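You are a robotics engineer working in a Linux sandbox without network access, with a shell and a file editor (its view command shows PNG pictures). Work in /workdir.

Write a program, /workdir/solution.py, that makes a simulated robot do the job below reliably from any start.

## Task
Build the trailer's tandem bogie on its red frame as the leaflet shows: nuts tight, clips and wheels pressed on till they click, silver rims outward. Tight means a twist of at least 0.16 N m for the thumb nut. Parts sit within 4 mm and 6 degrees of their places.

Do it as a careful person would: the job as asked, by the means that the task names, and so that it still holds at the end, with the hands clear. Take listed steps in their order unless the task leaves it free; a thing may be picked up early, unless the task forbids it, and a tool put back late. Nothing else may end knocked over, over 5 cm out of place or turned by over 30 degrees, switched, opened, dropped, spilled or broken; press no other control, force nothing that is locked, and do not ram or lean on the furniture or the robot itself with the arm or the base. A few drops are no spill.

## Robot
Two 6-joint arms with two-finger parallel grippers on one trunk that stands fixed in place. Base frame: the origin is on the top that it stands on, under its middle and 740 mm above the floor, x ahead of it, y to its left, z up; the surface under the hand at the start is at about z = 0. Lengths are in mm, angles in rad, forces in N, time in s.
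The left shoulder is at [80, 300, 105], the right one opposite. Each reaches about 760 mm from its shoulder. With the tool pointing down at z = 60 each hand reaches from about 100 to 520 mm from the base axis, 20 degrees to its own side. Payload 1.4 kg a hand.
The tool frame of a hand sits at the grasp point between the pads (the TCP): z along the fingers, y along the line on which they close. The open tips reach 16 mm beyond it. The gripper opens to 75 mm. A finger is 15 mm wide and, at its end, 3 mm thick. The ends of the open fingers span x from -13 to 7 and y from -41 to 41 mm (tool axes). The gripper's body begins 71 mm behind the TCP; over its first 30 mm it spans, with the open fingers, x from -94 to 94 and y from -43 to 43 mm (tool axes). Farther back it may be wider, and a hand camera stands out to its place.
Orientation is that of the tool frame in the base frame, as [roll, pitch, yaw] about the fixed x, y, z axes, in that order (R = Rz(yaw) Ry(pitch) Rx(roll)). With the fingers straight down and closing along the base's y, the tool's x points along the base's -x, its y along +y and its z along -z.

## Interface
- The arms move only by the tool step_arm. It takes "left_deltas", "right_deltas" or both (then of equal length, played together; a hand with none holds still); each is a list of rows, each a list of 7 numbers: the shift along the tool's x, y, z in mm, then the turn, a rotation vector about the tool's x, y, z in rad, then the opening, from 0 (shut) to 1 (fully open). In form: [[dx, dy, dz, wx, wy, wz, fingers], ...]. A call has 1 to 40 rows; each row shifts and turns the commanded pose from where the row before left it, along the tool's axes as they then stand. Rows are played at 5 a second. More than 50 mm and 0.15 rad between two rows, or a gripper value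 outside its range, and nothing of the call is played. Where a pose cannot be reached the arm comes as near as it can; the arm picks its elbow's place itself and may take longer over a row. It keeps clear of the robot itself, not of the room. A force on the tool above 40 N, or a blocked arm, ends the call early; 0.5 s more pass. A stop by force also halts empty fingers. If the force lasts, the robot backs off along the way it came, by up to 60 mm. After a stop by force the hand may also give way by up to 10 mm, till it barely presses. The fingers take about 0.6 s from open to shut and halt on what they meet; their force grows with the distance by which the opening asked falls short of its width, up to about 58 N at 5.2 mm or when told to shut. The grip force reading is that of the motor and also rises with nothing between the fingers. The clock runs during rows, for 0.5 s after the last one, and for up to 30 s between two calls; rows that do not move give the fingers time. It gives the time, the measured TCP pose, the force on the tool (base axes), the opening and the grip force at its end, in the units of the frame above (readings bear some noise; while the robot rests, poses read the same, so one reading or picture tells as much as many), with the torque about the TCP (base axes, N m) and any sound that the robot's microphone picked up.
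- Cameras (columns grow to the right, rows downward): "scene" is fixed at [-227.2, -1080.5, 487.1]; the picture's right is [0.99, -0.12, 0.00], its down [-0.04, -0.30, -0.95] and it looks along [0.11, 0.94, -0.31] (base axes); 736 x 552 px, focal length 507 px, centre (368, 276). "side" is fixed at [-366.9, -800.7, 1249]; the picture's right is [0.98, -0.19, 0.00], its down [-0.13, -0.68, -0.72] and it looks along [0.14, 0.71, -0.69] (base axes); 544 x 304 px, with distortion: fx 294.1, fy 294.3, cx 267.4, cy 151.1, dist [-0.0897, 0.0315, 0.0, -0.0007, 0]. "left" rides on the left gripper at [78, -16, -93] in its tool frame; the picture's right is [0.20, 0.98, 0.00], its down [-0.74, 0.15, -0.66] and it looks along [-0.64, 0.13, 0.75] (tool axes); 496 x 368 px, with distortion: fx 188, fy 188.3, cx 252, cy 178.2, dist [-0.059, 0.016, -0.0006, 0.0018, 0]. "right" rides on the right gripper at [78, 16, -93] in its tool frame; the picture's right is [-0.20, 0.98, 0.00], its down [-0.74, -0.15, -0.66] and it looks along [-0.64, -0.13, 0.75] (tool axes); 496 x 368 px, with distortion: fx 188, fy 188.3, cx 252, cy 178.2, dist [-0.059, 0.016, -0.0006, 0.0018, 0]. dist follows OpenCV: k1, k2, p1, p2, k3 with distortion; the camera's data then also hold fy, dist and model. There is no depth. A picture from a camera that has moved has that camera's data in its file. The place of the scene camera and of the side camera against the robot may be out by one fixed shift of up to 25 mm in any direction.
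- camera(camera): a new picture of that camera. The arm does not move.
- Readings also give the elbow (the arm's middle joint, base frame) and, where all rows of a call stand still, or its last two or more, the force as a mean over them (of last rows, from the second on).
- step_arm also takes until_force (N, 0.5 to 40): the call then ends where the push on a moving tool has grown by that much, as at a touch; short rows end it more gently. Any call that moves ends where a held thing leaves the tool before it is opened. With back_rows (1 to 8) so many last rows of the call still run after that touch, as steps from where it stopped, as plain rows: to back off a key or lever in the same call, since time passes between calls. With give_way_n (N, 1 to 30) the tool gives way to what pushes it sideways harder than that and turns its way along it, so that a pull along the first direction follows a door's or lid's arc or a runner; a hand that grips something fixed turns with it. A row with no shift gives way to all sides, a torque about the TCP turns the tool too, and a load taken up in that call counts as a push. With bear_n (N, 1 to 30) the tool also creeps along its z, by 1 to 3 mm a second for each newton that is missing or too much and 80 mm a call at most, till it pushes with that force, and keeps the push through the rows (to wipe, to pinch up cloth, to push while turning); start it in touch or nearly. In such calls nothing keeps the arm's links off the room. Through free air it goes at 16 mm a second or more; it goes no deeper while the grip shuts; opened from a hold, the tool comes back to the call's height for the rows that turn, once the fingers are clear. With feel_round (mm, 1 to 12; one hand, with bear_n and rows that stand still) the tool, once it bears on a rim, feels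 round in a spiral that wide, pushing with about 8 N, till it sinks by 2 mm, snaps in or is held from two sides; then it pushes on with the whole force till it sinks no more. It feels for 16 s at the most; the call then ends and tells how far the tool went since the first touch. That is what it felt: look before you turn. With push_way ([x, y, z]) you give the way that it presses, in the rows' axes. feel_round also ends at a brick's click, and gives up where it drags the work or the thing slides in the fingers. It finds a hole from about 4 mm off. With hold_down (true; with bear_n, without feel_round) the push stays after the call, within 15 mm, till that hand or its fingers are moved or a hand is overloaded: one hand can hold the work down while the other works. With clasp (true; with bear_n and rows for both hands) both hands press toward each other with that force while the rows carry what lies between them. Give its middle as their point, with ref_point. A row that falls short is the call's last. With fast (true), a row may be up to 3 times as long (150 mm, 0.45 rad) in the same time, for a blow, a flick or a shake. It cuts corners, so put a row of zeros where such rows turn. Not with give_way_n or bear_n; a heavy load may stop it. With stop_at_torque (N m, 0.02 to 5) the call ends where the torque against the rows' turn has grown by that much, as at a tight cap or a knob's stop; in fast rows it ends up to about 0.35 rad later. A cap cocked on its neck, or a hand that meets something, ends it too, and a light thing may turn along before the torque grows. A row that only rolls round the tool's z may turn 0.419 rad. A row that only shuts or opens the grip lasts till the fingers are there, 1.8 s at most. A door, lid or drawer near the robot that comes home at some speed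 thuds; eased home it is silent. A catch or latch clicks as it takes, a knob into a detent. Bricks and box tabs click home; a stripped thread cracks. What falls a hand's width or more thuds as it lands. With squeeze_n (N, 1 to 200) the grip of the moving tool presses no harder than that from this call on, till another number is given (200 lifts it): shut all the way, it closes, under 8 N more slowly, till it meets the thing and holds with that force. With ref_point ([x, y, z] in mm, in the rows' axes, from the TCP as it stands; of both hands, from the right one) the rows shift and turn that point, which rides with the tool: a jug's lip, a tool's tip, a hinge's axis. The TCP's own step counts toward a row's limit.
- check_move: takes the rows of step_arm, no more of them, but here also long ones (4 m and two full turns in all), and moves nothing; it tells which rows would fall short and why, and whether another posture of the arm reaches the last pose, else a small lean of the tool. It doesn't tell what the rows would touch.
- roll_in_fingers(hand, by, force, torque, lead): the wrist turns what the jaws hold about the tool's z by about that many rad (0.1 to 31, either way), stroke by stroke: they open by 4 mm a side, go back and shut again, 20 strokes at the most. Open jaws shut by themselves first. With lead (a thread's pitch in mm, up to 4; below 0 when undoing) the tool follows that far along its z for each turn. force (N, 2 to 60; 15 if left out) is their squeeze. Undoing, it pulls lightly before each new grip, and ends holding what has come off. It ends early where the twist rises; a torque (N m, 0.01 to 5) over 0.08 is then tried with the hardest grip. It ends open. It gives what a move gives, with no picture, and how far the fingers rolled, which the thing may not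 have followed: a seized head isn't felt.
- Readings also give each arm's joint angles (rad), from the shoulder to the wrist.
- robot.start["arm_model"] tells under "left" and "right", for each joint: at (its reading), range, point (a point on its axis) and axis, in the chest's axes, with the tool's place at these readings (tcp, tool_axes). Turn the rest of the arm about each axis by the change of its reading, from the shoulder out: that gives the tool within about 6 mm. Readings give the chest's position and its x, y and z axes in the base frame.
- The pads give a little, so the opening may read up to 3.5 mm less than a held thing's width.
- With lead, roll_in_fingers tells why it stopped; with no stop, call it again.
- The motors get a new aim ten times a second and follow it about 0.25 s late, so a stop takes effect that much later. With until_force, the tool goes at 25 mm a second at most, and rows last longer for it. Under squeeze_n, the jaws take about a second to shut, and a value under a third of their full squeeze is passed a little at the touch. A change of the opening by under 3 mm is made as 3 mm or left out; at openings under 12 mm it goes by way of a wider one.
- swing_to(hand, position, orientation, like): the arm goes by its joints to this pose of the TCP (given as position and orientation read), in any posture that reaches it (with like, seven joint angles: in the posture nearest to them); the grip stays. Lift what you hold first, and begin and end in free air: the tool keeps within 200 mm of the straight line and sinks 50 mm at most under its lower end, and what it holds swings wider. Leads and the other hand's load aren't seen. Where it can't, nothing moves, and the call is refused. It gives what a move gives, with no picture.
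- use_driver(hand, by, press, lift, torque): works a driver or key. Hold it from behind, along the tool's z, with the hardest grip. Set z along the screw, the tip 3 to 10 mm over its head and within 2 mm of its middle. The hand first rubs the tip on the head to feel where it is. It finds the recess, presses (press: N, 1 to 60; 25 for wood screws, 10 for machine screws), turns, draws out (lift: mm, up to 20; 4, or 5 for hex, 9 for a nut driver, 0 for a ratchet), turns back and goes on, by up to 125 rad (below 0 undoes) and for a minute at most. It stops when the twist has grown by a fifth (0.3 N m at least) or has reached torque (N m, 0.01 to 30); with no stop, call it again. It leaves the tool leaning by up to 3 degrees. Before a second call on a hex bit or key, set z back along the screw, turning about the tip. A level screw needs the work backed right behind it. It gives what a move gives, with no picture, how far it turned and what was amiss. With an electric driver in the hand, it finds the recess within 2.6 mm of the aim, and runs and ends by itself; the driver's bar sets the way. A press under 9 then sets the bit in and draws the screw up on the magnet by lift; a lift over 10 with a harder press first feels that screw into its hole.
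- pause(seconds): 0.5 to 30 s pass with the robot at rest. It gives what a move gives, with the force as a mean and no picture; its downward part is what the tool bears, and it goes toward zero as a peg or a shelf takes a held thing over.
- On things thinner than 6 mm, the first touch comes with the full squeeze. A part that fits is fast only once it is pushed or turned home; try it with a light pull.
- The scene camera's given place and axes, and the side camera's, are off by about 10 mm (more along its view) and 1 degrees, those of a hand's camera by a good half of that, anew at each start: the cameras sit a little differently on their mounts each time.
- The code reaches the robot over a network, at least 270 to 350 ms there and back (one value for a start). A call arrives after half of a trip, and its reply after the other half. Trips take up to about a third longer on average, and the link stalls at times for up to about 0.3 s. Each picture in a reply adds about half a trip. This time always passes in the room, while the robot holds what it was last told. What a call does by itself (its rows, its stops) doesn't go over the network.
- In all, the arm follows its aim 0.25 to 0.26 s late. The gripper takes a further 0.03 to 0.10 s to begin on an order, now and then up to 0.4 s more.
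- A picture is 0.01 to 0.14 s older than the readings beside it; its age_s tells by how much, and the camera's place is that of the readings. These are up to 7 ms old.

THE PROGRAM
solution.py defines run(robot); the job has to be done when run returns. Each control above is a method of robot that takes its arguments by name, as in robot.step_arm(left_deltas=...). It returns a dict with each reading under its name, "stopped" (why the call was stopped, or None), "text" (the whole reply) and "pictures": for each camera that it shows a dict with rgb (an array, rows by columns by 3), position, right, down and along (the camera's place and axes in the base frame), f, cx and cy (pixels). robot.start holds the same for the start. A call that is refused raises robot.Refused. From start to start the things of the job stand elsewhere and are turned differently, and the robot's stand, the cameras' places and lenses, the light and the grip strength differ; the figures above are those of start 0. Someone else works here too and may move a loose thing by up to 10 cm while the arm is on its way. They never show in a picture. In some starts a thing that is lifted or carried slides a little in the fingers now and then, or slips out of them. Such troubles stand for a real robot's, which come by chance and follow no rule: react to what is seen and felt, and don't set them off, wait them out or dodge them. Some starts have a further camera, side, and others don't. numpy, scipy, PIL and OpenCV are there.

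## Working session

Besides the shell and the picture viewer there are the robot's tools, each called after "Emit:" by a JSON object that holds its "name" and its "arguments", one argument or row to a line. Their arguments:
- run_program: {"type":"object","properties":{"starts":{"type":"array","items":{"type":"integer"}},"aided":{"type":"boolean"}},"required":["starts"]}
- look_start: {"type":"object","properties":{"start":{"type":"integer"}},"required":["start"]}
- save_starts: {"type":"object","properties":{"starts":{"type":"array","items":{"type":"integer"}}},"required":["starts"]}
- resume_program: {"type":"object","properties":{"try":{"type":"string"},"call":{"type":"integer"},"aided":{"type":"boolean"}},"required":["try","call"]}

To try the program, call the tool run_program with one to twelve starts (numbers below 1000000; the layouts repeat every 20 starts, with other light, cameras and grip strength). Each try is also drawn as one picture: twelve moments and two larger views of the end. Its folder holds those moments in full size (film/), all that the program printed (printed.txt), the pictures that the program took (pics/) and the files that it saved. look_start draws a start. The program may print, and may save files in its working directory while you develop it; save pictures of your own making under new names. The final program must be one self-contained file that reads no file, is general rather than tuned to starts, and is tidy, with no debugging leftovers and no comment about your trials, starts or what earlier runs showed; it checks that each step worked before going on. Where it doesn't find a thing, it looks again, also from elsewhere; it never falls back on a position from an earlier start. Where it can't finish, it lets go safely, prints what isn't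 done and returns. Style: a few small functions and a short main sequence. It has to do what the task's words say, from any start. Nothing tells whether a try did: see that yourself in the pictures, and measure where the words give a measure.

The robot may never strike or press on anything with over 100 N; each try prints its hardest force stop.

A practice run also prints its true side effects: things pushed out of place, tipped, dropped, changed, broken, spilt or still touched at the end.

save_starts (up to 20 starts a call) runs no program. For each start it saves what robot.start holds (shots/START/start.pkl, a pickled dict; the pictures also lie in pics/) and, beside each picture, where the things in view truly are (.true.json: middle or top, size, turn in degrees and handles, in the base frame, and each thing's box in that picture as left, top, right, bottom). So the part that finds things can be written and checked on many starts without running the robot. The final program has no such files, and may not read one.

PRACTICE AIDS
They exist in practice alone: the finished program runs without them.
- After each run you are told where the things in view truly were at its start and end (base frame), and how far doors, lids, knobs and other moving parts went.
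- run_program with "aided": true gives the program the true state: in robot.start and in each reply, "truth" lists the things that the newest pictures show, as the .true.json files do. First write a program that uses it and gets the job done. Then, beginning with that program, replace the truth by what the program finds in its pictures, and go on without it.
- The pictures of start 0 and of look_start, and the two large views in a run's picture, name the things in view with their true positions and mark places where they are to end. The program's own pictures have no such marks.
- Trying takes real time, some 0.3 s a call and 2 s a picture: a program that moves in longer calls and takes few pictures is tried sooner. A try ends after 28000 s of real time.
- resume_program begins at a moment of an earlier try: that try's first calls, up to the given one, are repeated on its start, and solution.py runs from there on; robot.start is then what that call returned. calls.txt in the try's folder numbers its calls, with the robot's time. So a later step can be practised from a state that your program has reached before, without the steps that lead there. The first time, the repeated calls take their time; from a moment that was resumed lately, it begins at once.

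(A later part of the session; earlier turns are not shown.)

Emit:
{"name": "run_program", "arguments": {
  "starts": [43,45,51,41,44,47,50,52,55,57],
  "aided": true
}}

```text
start 43: the program ran to its end; ended at 2502 s after 1365 calls; force stops 0; side effects: none; picture: runs/045_start43/film.png
truly, at the start (base frame, mm): bogie frame middle [362.0, -78.0, 35.0], turned -87.0 degrees; leaf spring middle [528.0, 354.0, 11.0], turned 107.0 degrees; clamp washer middle [474.0, 18.0, 4.0], turned -28.0 degrees; leaf spring middle [392.0, 384.0, 11.0], turned 127.0 degrees; clamp washer middle [523.0, -15.0, 4.0], turned 42.0 degrees; axle middle [553.0, -423.0, 16.0], turned 46.0 degrees; axle middle [370.0, -215.0, 16.0], turned 3.0 degrees; thumb nut middle [178.0, 190.0, 6.0], turned -55.0 degrees; thumb nut middle [231.0, 183.0, 6.0], turned -34.0 degrees; trailer wheel middle [366.0, 183.0, 50.0], turned -95.0 degrees; trailer wheel middle [230.0, -287.0, 50.0], turned -79.0 degrees; trailer wheel middle [361.0, 125.0, 50.0], turned -95.0 degrees; trailer wheel middle [240.0, -344.0, 50.0], turned -79.0 degrees; axle clip middle [271.0, 30.0, 7.0], turned -120.0 degrees; axle clip middle [552.0, 213.0, 7.0], turned -22.0 degrees; axle clip middle [559.0, 281.0, 7.0], turned -99.0 degrees
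truly, at the end (base frame, mm): bogie frame middle [362.0, -78.0, 35.0], turned -87.0 degrees; leaf spring middle [360.0, -44.0, 51.0], turned 92.0 degrees; clamp washer middle [361.0, -45.0, 56.0], turned -32.0 degrees; leaf spring middle [364.0, -112.0, 51.0], turned 93.0 degrees; clamp washer middle [364.0, -112.0, 56.0], turned 39.0 degrees; axle middle [310.0, -82.0, 57.0], turned -87.0 degrees; axle middle [414.0, -78.0, 57.0], turned 93.0 degrees; thumb nut middle [364.0, -112.0, 65.0], turned -58.0 degrees; thumb nut middle [360.0, -44.0, 65.0], turned 0.0 degrees; trailer wheel middle [410.0, -6.0, 57.0], turned -177.0 degrees; trailer wheel middle [314.0, -154.0, 57.0], turned -177.0 degrees; trailer wheel middle [306.0, -10.0, 57.0], turned -177.0 degrees; trailer wheel middle [418.0, -150.0, 57.0], turned 6.0 degrees; axle clip middle [309.0, -47.0, 60.0], turned -86.0 degrees; axle clip middle [412.0, -42.0, 60.0], turned 93.0 degrees; axle clip middle [416.0, -110.0, 60.0], turned -88.0 degrees
The bogie is built.
cpu 225 calls 1365 troubles 6

start 45: the program ran to its end; ended at 2651 s after 1393 calls; force stops 0; side effects: none; picture: runs/045_start45/film.png
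truly, at the start (base frame, mm): bogie frame middle [401.0, 66.0, 35.0], turned -82.0 degrees; leaf spring middle [404.0, 571.0, 11.0], turned -178.0 degrees; leaf spring middle [253.0, 555.0, 7.0], turned 174.0 degrees; clamp washer middle [519.0, 197.0, 4.0], turned -149.0 degrees; axle middle [508.0, -227.0, 16.0], turned -174.0 degrees; axle middle [308.0, -56.0, 16.0], turned 170.0 degrees; thumb nut middle [425.0, 180.0, 6.0], turned 129.0 degrees; trailer wheel middle [318.0, 289.0, 50.0], turned -95.0 degrees; trailer wheel middle [278.0, -145.0, 50.0], turned -121.0 degrees; trailer wheel middle [313.0, 231.0, 50.0], turned -95.0 degrees; trailer wheel middle [249.0, -195.0, 50.0], turned -121.0 degrees; axle clip middle [367.0, 422.0, 7.0], turned -153.0 degrees; axle clip middle [406.0, 257.0, 7.0], turned 47.0 degrees; peg board middle [480.0, 295.0, 8.0], turned -90.0 degrees; wheel cradle middle [315.0, 260.0, 11.0], turned -95.0 degrees; model fire extinguisher middle [290.0, -335.0, 22.0], turned -90.0 degrees
truly, at the end (base frame, mm): bogie frame middle [401.0, 66.0, 35.0], turned -82.0 degrees; leaf spring middle [397.0, 100.0, 51.0], turned 98.0 degrees; clamp washer middle [405.0, 33.0, 56.0], turned -150.0 degrees; leaf spring middle [405.0, 33.0, 51.0], turned -82.0 degrees; clamp washer middle [396.0, 100.0, 56.0], turned 43.0 degrees; axle middle [349.0, 60.0, 57.0], turned -83.0 degrees; axle middle [452.0, 75.0, 57.0], turned 98.0 degrees; thumb nut middle [396.0, 100.0, 65.0], turned 160.0 degrees; thumb nut middle [406.0, 33.0, 65.0], turned -150.0 degrees; trailer wheel middle [443.0, 147.0, 57.0], turned 8.0 degrees; trailer wheel middle [462.0, 4.0, 57.0], turned 8.0 degrees; trailer wheel middle [340.0, 132.0, 57.0], turned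 -173.0 degrees; trailer wheel middle [358.0, -11.0, 57.0], turned 7.0 degrees; axle clip middle [354.0, 25.0, 60.0], turned -82.0 degrees; axle clip middle [457.0, 40.0, 60.0], turned -82.0 degrees; tail lamp middle [292.0, -450.0, 20.0], turned -90.0 degrees
The bogie is built.
cpu 307 calls 1393 troubles 6

start 51: the program ran to its end; ended at 3937 s after 2053 calls; force stops 0; side effects: none; picture: runs/045_start51/film.png
truly, at the start (base frame, mm): bogie frame middle [462.0, 13.0, 35.0], turned -176.0 degrees; leaf spring middle [507.0, 404.0, 11.0], turned -149.0 degrees; clamp washer middle [488.0, 319.0, 14.0], turned 158.0 degrees; leaf spring middle [410.0, 313.0, 7.0], turned 28.0 degrees; axle middle [251.0, -30.0, 16.0], turned 59.0 degrees; axle middle [571.0, -269.0, 16.0], turned -81.0 degrees; thumb nut middle [349.0, 389.0, 6.0], turned -108.0 degrees; thumb nut middle [356.0, 212.0, 6.0], turned 12.0 degrees; trailer wheel middle [235.0, 216.0, 50.0], turned -90.0 degrees; trailer wheel middle [209.0, -157.0, 50.0], turned -102.0 degrees; trailer wheel middle [236.0, 158.0, 50.0], turned -90.0 degrees; trailer wheel middle [198.0, -213.0, 50.0], turned -102.0 degrees; axle clip middle [301.0, 496.0, 7.0], turned -175.0 degrees; axle clip middle [367.0, 143.0, 7.0], turned 167.0 degrees; axle clip middle [627.0, 355.0, 7.0], turned -51.0 degrees; peg board middle [480.0, 245.0, 8.0], turned -90.0 degrees
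truly, at the end (base frame, mm): bogie frame middle [426.0, 13.0, 35.0], turned -177.0 degrees; leaf spring middle [392.0, 11.0, 51.0], turned -177.0 degrees; clamp washer middle [392.0, 11.0, 56.0], turned 12.0 degrees; leaf spring middle [460.0, 14.0, 51.0], turned -178.0 degrees; clamp washer middle [459.0, 14.0, 56.0], turned -98.0 degrees; axle middle [423.0, 64.0, 57.0], turned -178.0 degrees; axle middle [426.0, -40.0, 57.0], turned -178.0 degrees; thumb nut middle [460.0, 14.0, 65.0], turned 108.0 degrees; thumb nut middle [392.0, 11.0, 65.0], turned -129.0 degrees; trailer wheel middle [495.0, 67.0, 57.0], turned 92.0 degrees; trailer wheel middle [354.0, -43.0, 57.0], turned 92.0 degrees; trailer wheel middle [351.0, 61.0, 57.0], turned 92.0 degrees; trailer wheel middle [498.0, -37.0, 57.0], turned 92.0 degrees; axle clip middle [394.0, -41.0, 60.0], turned -179.0 degrees; axle clip middle [462.0, -38.0, 60.0], turned -178.0 degrees; axle clip middle [458.0, 66.0, 60.0], turned 180.0 degrees
The bogie is built.
cpu 323 calls 2053 troubles 13

start 41: the program ran to its end; ended at 2178 s after 1265 calls; force stops 0; side effects: none; picture: runs/045_start41/film.png
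truly, at the start (base frame, mm): bogie frame middle [370.0, -70.0, 35.0], turned -90.0 degrees; leaf spring middle [473.0, 390.0, 15.0], turned 124.0 degrees; clamp washer middle [176.0, -69.0, 4.0], turned 35.0 degrees; leaf spring middle [553.0, 197.0, 14.0], turned 96.0 degrees; clamp washer middle [620.0, 272.0, 4.0], turned 4.0 degrees; axle middle [395.0, -352.0, 23.0], turned -103.0 degrees; axle middle [445.0, -212.0, 16.0], turned 12.0 degrees; thumb nut middle [510.0, 277.0, 6.0], turned 27.0 degrees; thumb nut middle [400.0, 233.0, 6.0], turned -106.0 degrees; trailer wheel middle [307.0, 204.0, 50.0], turned -77.0 degrees; trailer wheel middle [301.0, -313.0, 50.0], turned -113.0 degrees; trailer wheel middle [319.0, 147.0, 50.0], turned -77.0 degrees; trailer wheel middle [279.0, -366.0, 50.0], turned -113.0 degrees; axle clip middle [202.0, -22.0, 7.0], turned -111.0 degrees; axle clip middle [333.0, 33.0, 7.0], turned -97.0 degrees; axle clip middle [208.0, 111.0, 7.0], turned 175.0 degrees
truly, at the end (base frame, mm): bogie frame middle [370.0, -69.0, 35.0], turned -90.0 degrees; leaf spring middle [369.0, -35.0, 51.0], turned 91.0 degrees; clamp washer middle [369.0, -103.0, 56.0], turned -22.0 degrees; leaf spring middle [370.0, -103.0, 51.0], turned 90.0 degrees; clamp washer middle [369.0, -36.0, 56.0], turned 9.0 degrees; axle middle [317.0, -72.0, 57.0], turned -90.0 degrees; axle middle [421.0, -71.0, 57.0], turned 90.0 degrees; thumb nut middle [370.0, -35.0, 65.0], turned -30.0 degrees; thumb nut middle [370.0, -103.0, 65.0], turned -118.0 degrees; trailer wheel middle [317.0, 0.0, 57.0], turned 0.0 degrees; trailer wheel middle [317.0, -144.0, 57.0], turned 4.0 degrees; trailer wheel middle [421.0, 1.0, 57.0], turned -180.0 degrees;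 trailer wheel middle [421.0, -143.0, 57.0], turned 0.0 degrees; axle clip middle [318.0, -104.0, 60.0], turned -89.0 degrees; axle clip middle [422.0, -103.0, 60.0], turned -90.0 degrees; axle clip middle [317.0, -36.0, 60.0], turned 89.0 degrees
The bogie is built.
cpu 180 calls 1265 troubles 0

start 44: the program ran to its end; ended at 3496 s after 1759 calls; force stops 1, the hardest at 43 N; side effects: bg cradle2 tipped; picture: runs/045_start44/film.png
truly, at the start (base frame, mm): bogie frame middle [309.0, -134.0, 35.0], turned 117.0 degrees; leaf spring middle [483.0, 320.0, 11.0], turned -140.0 degrees; clamp washer middle [321.0, 66.0, 4.0], turned 52.0 degrees; leaf spring middle [537.0, 173.0, 11.0], turned -176.0 degrees; clamp washer middle [337.0, 452.0, 4.0], turned 106.0 degrees; axle middle [214.0, -403.0, 16.0], turned 147.0 degrees; axle middle [497.0, -299.0, 23.0], turned -90.0 degrees; thumb nut middle [310.0, 381.0, 6.0], turned 35.0 degrees; thumb nut middle [391.0, 99.0, 6.0], turned 164.0 degrees; trailer wheel middle [239.0, 214.0, 50.0], turned -91.0 degrees; trailer wheel middle [350.0, -277.0, 50.0], turned -91.0 degrees; trailer wheel middle [239.0, 156.0, 50.0], turned -91.0 degrees; trailer wheel middle [349.0, -335.0, 50.0], turned -91.0 degrees; axle clip middle [524.0, 3.0, 7.0], turned 153.0 degrees; axle clip middle [320.0, 316.0, 7.0], turned -53.0 degrees; spring rest middle [394.0, 294.0, 12.0], turned -109.0 degrees
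truly, at the end (base frame, mm): bogie frame middle [302.0, -112.0, 35.0], turned 116.0 degrees; leaf spring middle [317.0, -142.0, 51.0], turned 116.0 degrees; leaf spring middle [288.0, -81.0, 51.0], turned -64.0 degrees; axle middle [256.0, -136.0, 57.0], turned 116.0 degrees; axle middle [350.0, -91.0, 57.0], turned 117.0 degrees; thumb nut middle [287.0, -81.0, 65.0], turned 44.0 degrees; thumb nut middle [318.0, -142.0, 65.0], turned 126.0 degrees; trailer wheel middle [225.0, -71.0, 57.0], turned 26.0 degrees; trailer wheel middle [384.0, -197.0, 17.0], turned -80.0 degrees; trailer wheel middle [318.0, -26.0, 57.0], turned -153.0 degrees; trailer wheel middle [288.0, -201.0, 57.0], turned -154.0 degrees; axle clip middle [364.0, -120.0, 60.0], turned 115.0 degrees; axle clip middle [241.0, -104.0, 60.0], turned -64.0 degrees; axle clip middle [334.0, -59.0, 60.0], turned -65.0 degrees; wheel cradle middle [389.0, -241.0, 50.0], turned 99.0 degrees; axle rest middle [473.0, -299.0, 13.0], turned -90.0 degrees
cpu 414 calls 1759 troubles 17

start 47: the program ran to its end; ended at 4670 s after 2297 calls; force stops 0; side effects: none; picture: runs/045_start47/film.png
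truly, at the start (base frame, mm): bogie frame middle [277.0, -17.0, 35.0], turned -93.0 degrees; leaf spring middle [377.0, 275.0, 26.0], turned 22.0 degrees; leaf spring middle [376.0, 441.0, 11.0], turned -105.0 degrees; clamp washer middle [581.0, 263.0, 4.0], turned 19.0 degrees; axle middle [384.0, -119.0, 16.0], turned 179.0 degrees; axle middle [271.0, -308.0, 16.0], turned -146.0 degrees; thumb nut middle [462.0, 54.0, 6.0], turned -147.0 degrees; thumb nut middle [247.0, 110.0, 6.0], turned -179.0 degrees; trailer wheel middle [262.0, 249.0, 50.0], turned -82.0 degrees; trailer wheel middle [163.0, -136.0, 50.0], turned -104.0 degrees; trailer wheel middle [270.0, 192.0, 50.0], turned -82.0 degrees; trailer wheel middle [149.0, -192.0, 50.0], turned -104.0 degrees; axle clip middle [530.0, 306.0, 7.0], turned -157.0 degrees; axle clip middle [485.0, 154.0, 7.0], turned 147.0 degrees; axle clip middle [454.0, 353.0, 7.0], turned -52.0 degrees; axle clip middle [280.0, -134.0, 7.0], turned -20.0 degrees
truly, at the end (base frame, mm): bogie frame middle [277.0, -17.0, 35.0], turned -93.0 degrees; leaf spring middle [276.0, -51.0, 51.0], turned 87.0 degrees; leaf spring middle [279.0, 17.0, 51.0], turned -93.0 degrees; axle middle [225.0, -14.0, 57.0], turned -93.0 degrees; axle middle [329.0, -21.0, 57.0], turned -92.0 degrees; thumb nut middle [276.0, -51.0, 65.0], turned 154.0 degrees; thumb nut middle [279.0, 17.0, 65.0], turned 15.0 degrees; trailer wheel middle [262.0, 249.0, 50.0], turned -82.0 degrees; trailer wheel middle [163.0, -136.0, 50.0], turned -104.0 degrees; trailer wheel middle [270.0, 192.0, 50.0], turned -82.0 degrees; trailer wheel middle [149.0, -192.0, 50.0], turned -104.0 degrees; axle clip middle [331.0, 14.0, 60.0], turned 86.0 degrees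; axle clip middle [328.0, -54.0, 60.0], turned -93.0 degrees; axle clip middle [227.0, 22.0, 60.0], turned -93.0 degrees; axle clip middle [224.0, -48.0, 60.0], turned 86.0 degrees; blue plug middle [140.0, 622.0, 6.0], turned -90.0 degrees
cpu 358 calls 2297 troubles 17

start 50: the program ran to its end; ended at 2181 s after 1179 calls; force stops 0; side effects: none; picture: runs/045_start50/film.png
truly, at the start (base frame, mm): bogie frame middle [370.0, -70.0, 35.0], turned -90.0 degrees; leaf spring middle [320.0, 358.0, 7.0], turned -69.0 degrees; clamp washer middle [484.0, -214.0, 4.0], turned 31.0 degrees; leaf spring middle [270.0, 255.0, 15.0], turned 90.0 degrees; clamp washer middle [365.0, 70.0, 4.0], turned 159.0 degrees; axle middle [450.0, -401.0, 16.0], turned -144.0 degrees; axle middle [620.0, -345.0, 16.0], turned -103.0 degrees; thumb nut middle [520.0, 279.0, 6.0], turned 114.0 degrees; trailer wheel middle [223.0, 143.0, 50.0], turned -73.0 degrees; trailer wheel middle [276.0, -256.0, 50.0], turned -65.0 degrees; trailer wheel middle [240.0, 88.0, 50.0], turned -73.0 degrees; trailer wheel middle [300.0, -309.0, 50.0], turned -65.0 degrees; axle clip middle [316.0, 22.0, 7.0], turned -81.0 degrees; axle clip middle [421.0, 330.0, 7.0], turned -165.0 degrees; axle clip middle [205.0, -41.0, 7.0], turned 136.0 degrees; spring rest middle [347.0, 279.0, 12.0], turned -98.0 degrees
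truly, at the end (base frame, mm): bogie frame middle [370.0, -70.0, 35.0], turned -90.0 degrees; leaf spring middle [369.0, -36.0, 51.0], turned 90.0 degrees; clamp washer middle [370.0, -104.0, 56.0], turned -148.0 degrees; leaf spring middle [369.0, -104.0, 51.0], turned -90.0 degrees; axle middle [317.0, -71.0, 57.0], turned -90.0 degrees; axle middle [421.0, -72.0, 57.0], turned 89.0 degrees; thumb nut middle [370.0, -104.0, 65.0], turned -129.0 degrees; thumb nut middle [370.0, -36.0, 65.0], turned 30.0 degrees; trailer wheel middle [422.0, 0.0, 57.0], turned 179.0 degrees; trailer wheel middle [420.0, -144.0, 57.0], turned 179.0 degrees; trailer wheel middle [317.0, 1.0, 57.0], turned 0.0 degrees; trailer wheel middle [316.0, -143.0, 57.0], turned 0.0 degrees; axle clip middle [317.0, -104.0, 60.0], turned -88.0 degrees; axle clip middle [421.0, -36.0, 60.0], turned -91.0 degrees; axle clip middle [421.0, -105.0, 60.0], turned 90.0 degrees; model fire extinguisher middle [290.0, -485.0, 22.0], turned -90.0 degrees
The bogie is built.
cpu 201 calls 1179 troubles 0

start 52: the program ran to its end; ended at 3005 s after 1534 calls; force stops 4, the hardest at 43 N; side effects: none; picture: runs/045_start52/film.png
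truly, at the start (base frame, mm): bogie frame middle [370.0, -70.0, 35.0], turned -90.0 degrees; leaf spring middle [453.0, 402.0, 11.0], turned -90.0 degrees; clamp washer middle [437.0, 30.0, 4.0], turned 179.0 degrees; leaf spring middle [357.0, 306.0, 15.0], turned -28.0 degrees; axle middle [477.0, -194.0, 16.0], turned 178.0 degrees; axle middle [293.0, -183.0, 16.0], turned -164.0 degrees; thumb nut middle [534.0, -14.0, 6.0], turned 143.0 degrees; trailer wheel middle [216.0, 191.0, 50.0], turned -105.0 degrees; trailer wheel middle [206.0, -274.0, 50.0], turned -59.0 degrees; trailer wheel middle [201.0, 135.0, 50.0], turned -105.0 degrees; trailer wheel middle [236.0, -323.0, 50.0], turned -59.0 degrees; axle clip middle [540.0, 142.0, 7.0], turned -34.0 degrees; axle clip middle [472.0, 138.0, 17.0], turned 13.0 degrees; spring rest middle [418.0, 323.0, 12.0], turned -83.0 degrees; axle rest middle [475.0, -295.0, 13.0], turned -90.0 degrees; peg board middle [442.0, 147.0, 8.0], turned -85.0 degrees
truly, at the end (base frame, mm): bogie frame middle [370.0, -70.0, 35.0], turned -90.0 degrees; leaf spring middle [370.0, -104.0, 51.0], turned -90.0 degrees; clamp washer middle [370.0, -105.0, 56.0], turned -180.0 degrees; leaf spring middle [371.0, -36.0, 51.0], turned -90.0 degrees; clamp washer middle [370.0, -36.0, 56.0], turned -88.0 degrees; axle middle [422.0, -71.0, 57.0], turned -91.0 degrees; axle middle [320.0, -5.0, 44.0], turned -93.0 degrees; thumb nut middle [370.0, -36.0, 65.0], turned 180.0 degrees; thumb nut middle [370.0, -104.0, 65.0], turned 96.0 degrees; trailer wheel middle [172.0, -37.0, 43.0], turned 138.0 degrees; trailer wheel middle [206.0, -274.0, 50.0], turned -59.0 degrees; trailer wheel middle [201.0, 135.0, 50.0], turned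 -116.0 degrees; trailer wheel middle [236.0, -323.0, 50.0], turned -59.0 degrees; axle clip middle [422.0, -104.0, 60.0], turned -90.0 degrees; axle clip middle [323.0, 28.0, 29.0], turned -93.0 degrees; axle clip middle [423.0, -37.0, 60.0], turned 89.0 degrees
cpu 326 calls 1534 troubles 17

start 55: the program ran to its end; ended at 2345 s after 1255 calls; force stops 0; side effects: none; picture: runs/045_start55/film.png
truly, at the start (base frame, mm): bogie frame middle [346.0, -66.0, 35.0], turned 93.0 degrees; leaf spring middle [261.0, 243.0, 11.0], turned -9.0 degrees; leaf spring middle [488.0, 281.0, 11.0], turned -125.0 degrees; clamp washer middle [331.0, -271.0, 4.0], turned 168.0 degrees; axle middle [385.0, -388.0, 23.0], turned -81.0 degrees; axle middle [432.0, -380.0, 23.0], turned -81.0 degrees; thumb nut middle [275.0, 369.0, 6.0], turned 34.0 degrees; thumb nut middle [472.0, 25.0, 12.0], turned -93.0 degrees; trailer wheel middle [211.0, 114.0, 50.0], turned -67.0 degrees; trailer wheel middle [276.0, -371.0, 50.0], turned -71.0 degrees; trailer wheel middle [233.0, 60.0, 50.0], turned -67.0 degrees; trailer wheel middle [294.0, -426.0, 50.0], turned -71.0 degrees; axle clip middle [340.0, 104.0, 7.0], turned -5.0 degrees; axle clip middle [405.0, 160.0, 17.0], turned -5.0 degrees; axle clip middle [368.0, -159.0, 7.0], turned 160.0 degrees; spring rest middle [408.0, 246.0, 12.0], turned -95.0 degrees
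truly, at the end (base frame, mm): bogie frame middle [346.0, -66.0, 35.0], turned 93.0 degrees; leaf spring middle [347.0, -100.0, 51.0], turned 92.0 degrees; clamp washer middle [344.0, -31.0, 56.0], turned -71.0 degrees; leaf spring middle [344.0, -32.0, 51.0], turned -87.0 degrees; clamp washer middle [347.0, -100.0, 56.0], turned -22.0 degrees; axle middle [294.0, -71.0, 57.0], turned 93.0 degrees; axle middle [397.0, -65.0, 57.0], turned 93.0 degrees; thumb nut middle [345.0, -32.0, 65.0], turned -98.0 degrees; thumb nut middle [348.0, -100.0, 65.0], turned -171.0 degrees; trailer wheel middle [394.0, 7.0, 57.0], turned -177.0 degrees; trailer wheel middle [297.0, -143.0, 57.0], turned 3.0 degrees; trailer wheel middle [290.0, 1.0, 57.0], turned -180.0 degrees; trailer wheel middle [401.0, -137.0, 57.0], turned 3.0 degrees; axle clip middle [396.0, -29.0, 60.0], turned 92.0 degrees; axle clip middle [295.0, -102.0, 60.0], turned 93.0 degrees; axle clip middle [292.0, -35.0, 60.0], turned -88.0 degrees
The bogie is built.
cpu 218 calls 1255 troubles 3

start 57: the program ran to its end; ended at 3483 s after 1737 calls; force stops 2, the hardest at 42 N; side effects: none; picture: runs/045_start57/film.png
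truly, at the start (base frame, mm): bogie frame middle [387.0, -25.0, 35.0], turned 96.0 degrees; leaf spring middle [316.0, 372.0, 11.0], turned -88.0 degrees; clamp washer middle [586.0, 411.0, 4.0], turned -152.0 degrees; leaf spring middle [378.0, 443.0, 11.0], turned -116.0 degrees; clamp washer middle [218.0, 135.0, 4.0], turned 177.0 degrees; axle middle [339.0, -357.0, 16.0], turned -6.0 degrees; axle middle [371.0, -133.0, 16.0], turned -171.0 degrees; thumb nut middle [402.0, 155.0, 6.0], turned 96.0 degrees; thumb nut middle [505.0, 201.0, 16.0], turned -15.0 degrees; trailer wheel middle [302.0, 234.0, 50.0], turned -83.0 degrees; trailer wheel middle [242.0, -181.0, 50.0], turned -101.0 degrees; trailer wheel middle [309.0, 176.0, 50.0], turned -83.0 degrees; trailer wheel middle [231.0, -238.0, 50.0], turned -101.0 degrees; axle clip middle [526.0, 108.0, 7.0], turned 2.0 degrees; axle clip middle [219.0, 34.0, 7.0], turned 178.0 degrees; axle clip middle [297.0, 318.0, 7.0], turned 101.0 degrees
truly, at the end (base frame, mm): bogie frame middle [387.0, -25.0, 35.0], turned 96.0 degrees; leaf spring middle [383.0, 9.0, 51.0], turned -84.0 degrees; leaf spring middle [391.0, -58.0, 51.0], turned -85.0 degrees; axle middle [438.0, -18.0, 57.0], turned 96.0 degrees; axle middle [335.0, -28.0, 57.0], turned -84.0 degrees; thumb nut middle [391.0, -58.0, 65.0], turned 160.0 degrees; thumb nut middle [384.0, 9.0, 65.0], turned 27.0 degrees; trailer wheel middle [181.0, 147.0, 13.0], turned 34.0 degrees; trailer wheel middle [342.0, -99.0, 57.0], turned 7.0 degrees; trailer wheel middle [328.0, 109.0, 13.0], turned -78.0 degrees; trailer wheel middle [445.0, -90.0, 57.0], turned 7.0 degrees; axle clip middle [332.0, 4.0, 60.0], turned -83.0 degrees; axle clip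 middle [435.0, 14.0, 60.0], turned -84.0 degrees; wheel cradle middle [307.0, 204.0, 11.0], turned -78.0 degrees; peg board middle [473.0, 214.0, 8.0], turned -91.0 degrees; model fire extinguisher middle [290.0, -435.0, 22.0], turned -90.0 degrees
cpu 424 calls 1737 troubles 17
```

```bash
cd /workdir/dev; for s in 43 45 51 44 47 52 55 57; do echo "== $s"; grep TROUBLE ../runs/045_start$s/log.txt|cut -c1-70|tr '\n' ';'; echo; done; grep -c CRASH ../runs/045_start*/log.txt
```

```text
== 43
[389] TROUBLE the arm fell short;[562] TROUBLE the axle has moved;[567] TROUBLE the axle isn't where it was;[933] TROUBLE the clip isn't fast;[984] TROUBLE the clip isn't fast;[1235] TROUBLE the fingers met something;
== 45
[101] TROUBLE stopped in row 10 (left hand): the held thing left the t;[235] TROUBLE the washer isn't where it was;[254] TROUBLE the washer isn't where it was;[889] TROUBLE a pose is out of reach;[970] TROUBLE the arm fell short;[1382] TROUBLE the frame may have moved;
== 51
[146] TROUBLE the fingers met something;[160] TROUBLE the fingers met something;[789] TROUBLE the fingers met something;[1229] TROUBLE the clip isn't fast;[1327] TROUBLE the clip isn't where it was;[1336] TROUBLE no clip is to be seen;[1387] TROUBLE no clip is to be seen;[1450] TROUBLE the clip isn't where it was;[1459] TROUBLE no clip is to be seen;[1511] TROUBLE no clip is to be seen;[1711] TROUBLE the clip isn't fast;[1931] TROUBLE the frame may have moved;[2000] TROUBLE the arm fell short;
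== 44
[607] TROUBLE stopped in row 4 (right hand): the held thing left the t;[887] TROUBLE the wheel isn't where it was;[911] TROUBLE stopped in row 1 (right hand): the force on the tool pas;[930] TROUBLE the frame may have moved;[1150] TROUBLE the fingers met something;[1185] TROUBLE the wheel isn't where it was;[1239] TROUBLE the wheel isn't where it was;[1289] TROUBLE no wheel is to be seen;[1343] TROUBLE the wheel isn't where it was;[1397] TROUBLE the wheel isn't where it was;[1446] TROUBLE no wheel is to be seen;[1500] TROUBLE the wheel isn't where it was;[1550] TROUBLE no wheel is to be seen;[1603] TROUBLE the wheel isn't where it was;[1657] TROUBLE the wheel isn't where it was;[1704] TROUBLE no wheel is to be seen;[1757] TROUBLE the wheel isn't where it was;
== 47
[585] TROUBLE the axle has moved;[590] TROUBLE the axle isn't where it was;[714] TROUBLE the clip isn't fast;[1688] TROUBLE the clip isn't where it was;[1697] TROUBLE no clip is to be seen;[1746] TROUBLE no clip is to be seen;[1796] TROUBLE no clip is to be seen;[1846] TROUBLE no clip is to be seen;[1896] TROUBLE no clip is to be seen;[1946] TROUBLE no clip is to be seen;[1996] TROUBLE no clip is to be seen;[2046] TROUBLE no clip is to be seen;[2096] TROUBLE no clip is to be seen;[2146] TROUBLE no clip is to be seen;[2196] TROUBLE no clip is to be seen;[2246] TROUBLE no clip is to be seen;[2296] TROUBLE no clip is to be seen;
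== 52
[115] TROUBLE the leaf spring isn't on its seat;[122] TROUBLE the leaf spring isn't where it was;[177] TROUBLE no leaf spring is to be seen;[227] TROUBLE no leaf spring is to be seen;[277] TROUBLE no leaf spring is to be seen;[447] TROUBLE the washer isn't where it was;[1079] TROUBLE the frame may have moved;[1225] TROUBLE stopped in row 2 (left hand): the force on the tool pas;[1244] TROUBLE the frame may have moved;[1290] TROUBLE stopped in row 1 (left hand): the force on the tool pas;[1309] TROUBLE the frame may have moved;[1322] TROUBLE stopped in row 1 (left hand): the force on the tool pas;[1332] TROUBLE stopped in row 1 (left hand): the force on the tool pas;[1354] TROUBLE the clip isn't on its seat;[1361] TROUBLE the clip isn't where it was;[1390] TROUBLE the clip isn't where it was;[1532] TROUBLE the clip isn't fast;
== 55
[218] TROUBLE the washer has moved;[226] TROUBLE the washer isn't where it was;[1102] TROUBLE the fingers met something;
== 57
[92] TROUBLE the leaf spring has moved;[178] TROUBLE the washer isn't where it was;[237] TROUBLE the washer isn't where it was;[294] TROUBLE the washer isn't where it was;[352] TROUBLE the washer isn't where it was;[409] TROUBLE the arm fell short;[414] TROUBLE the arm fell short;[416] TROUBLE the washer isn't where it was;[464] TROUBLE no washer is to be seen;[1131] TROUBLE the clip isn't fast;[1205] TROUBLE the clip isn't where it was;[1456] TROUBLE the clip isn't fast;[1624] TROUBLE the wheel isn't where it was;[1640] TROUBLE the wheel has moved;[1654] TROUBLE stopped in row 1 (left hand): the force on the tool pas;[1685] TROUBLE stopped in row 4 (left hand): the held thing left the t;[1735] TROUBLE the fingers met something;
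../runs/045_start41/log.txt:0
../runs/045_start43/log.txt:0
../runs/045_start44/log.txt:0
../runs/045_start45/log.txt:0
../runs/045_start47/log.txt:0
../runs/045_start50/log.txt:0
../runs/045_start51/log.txt:0
../runs/045_start52/log.txt:0
../runs/045_start55/log.txt:0
../runs/045_start57/log.txt:0
```

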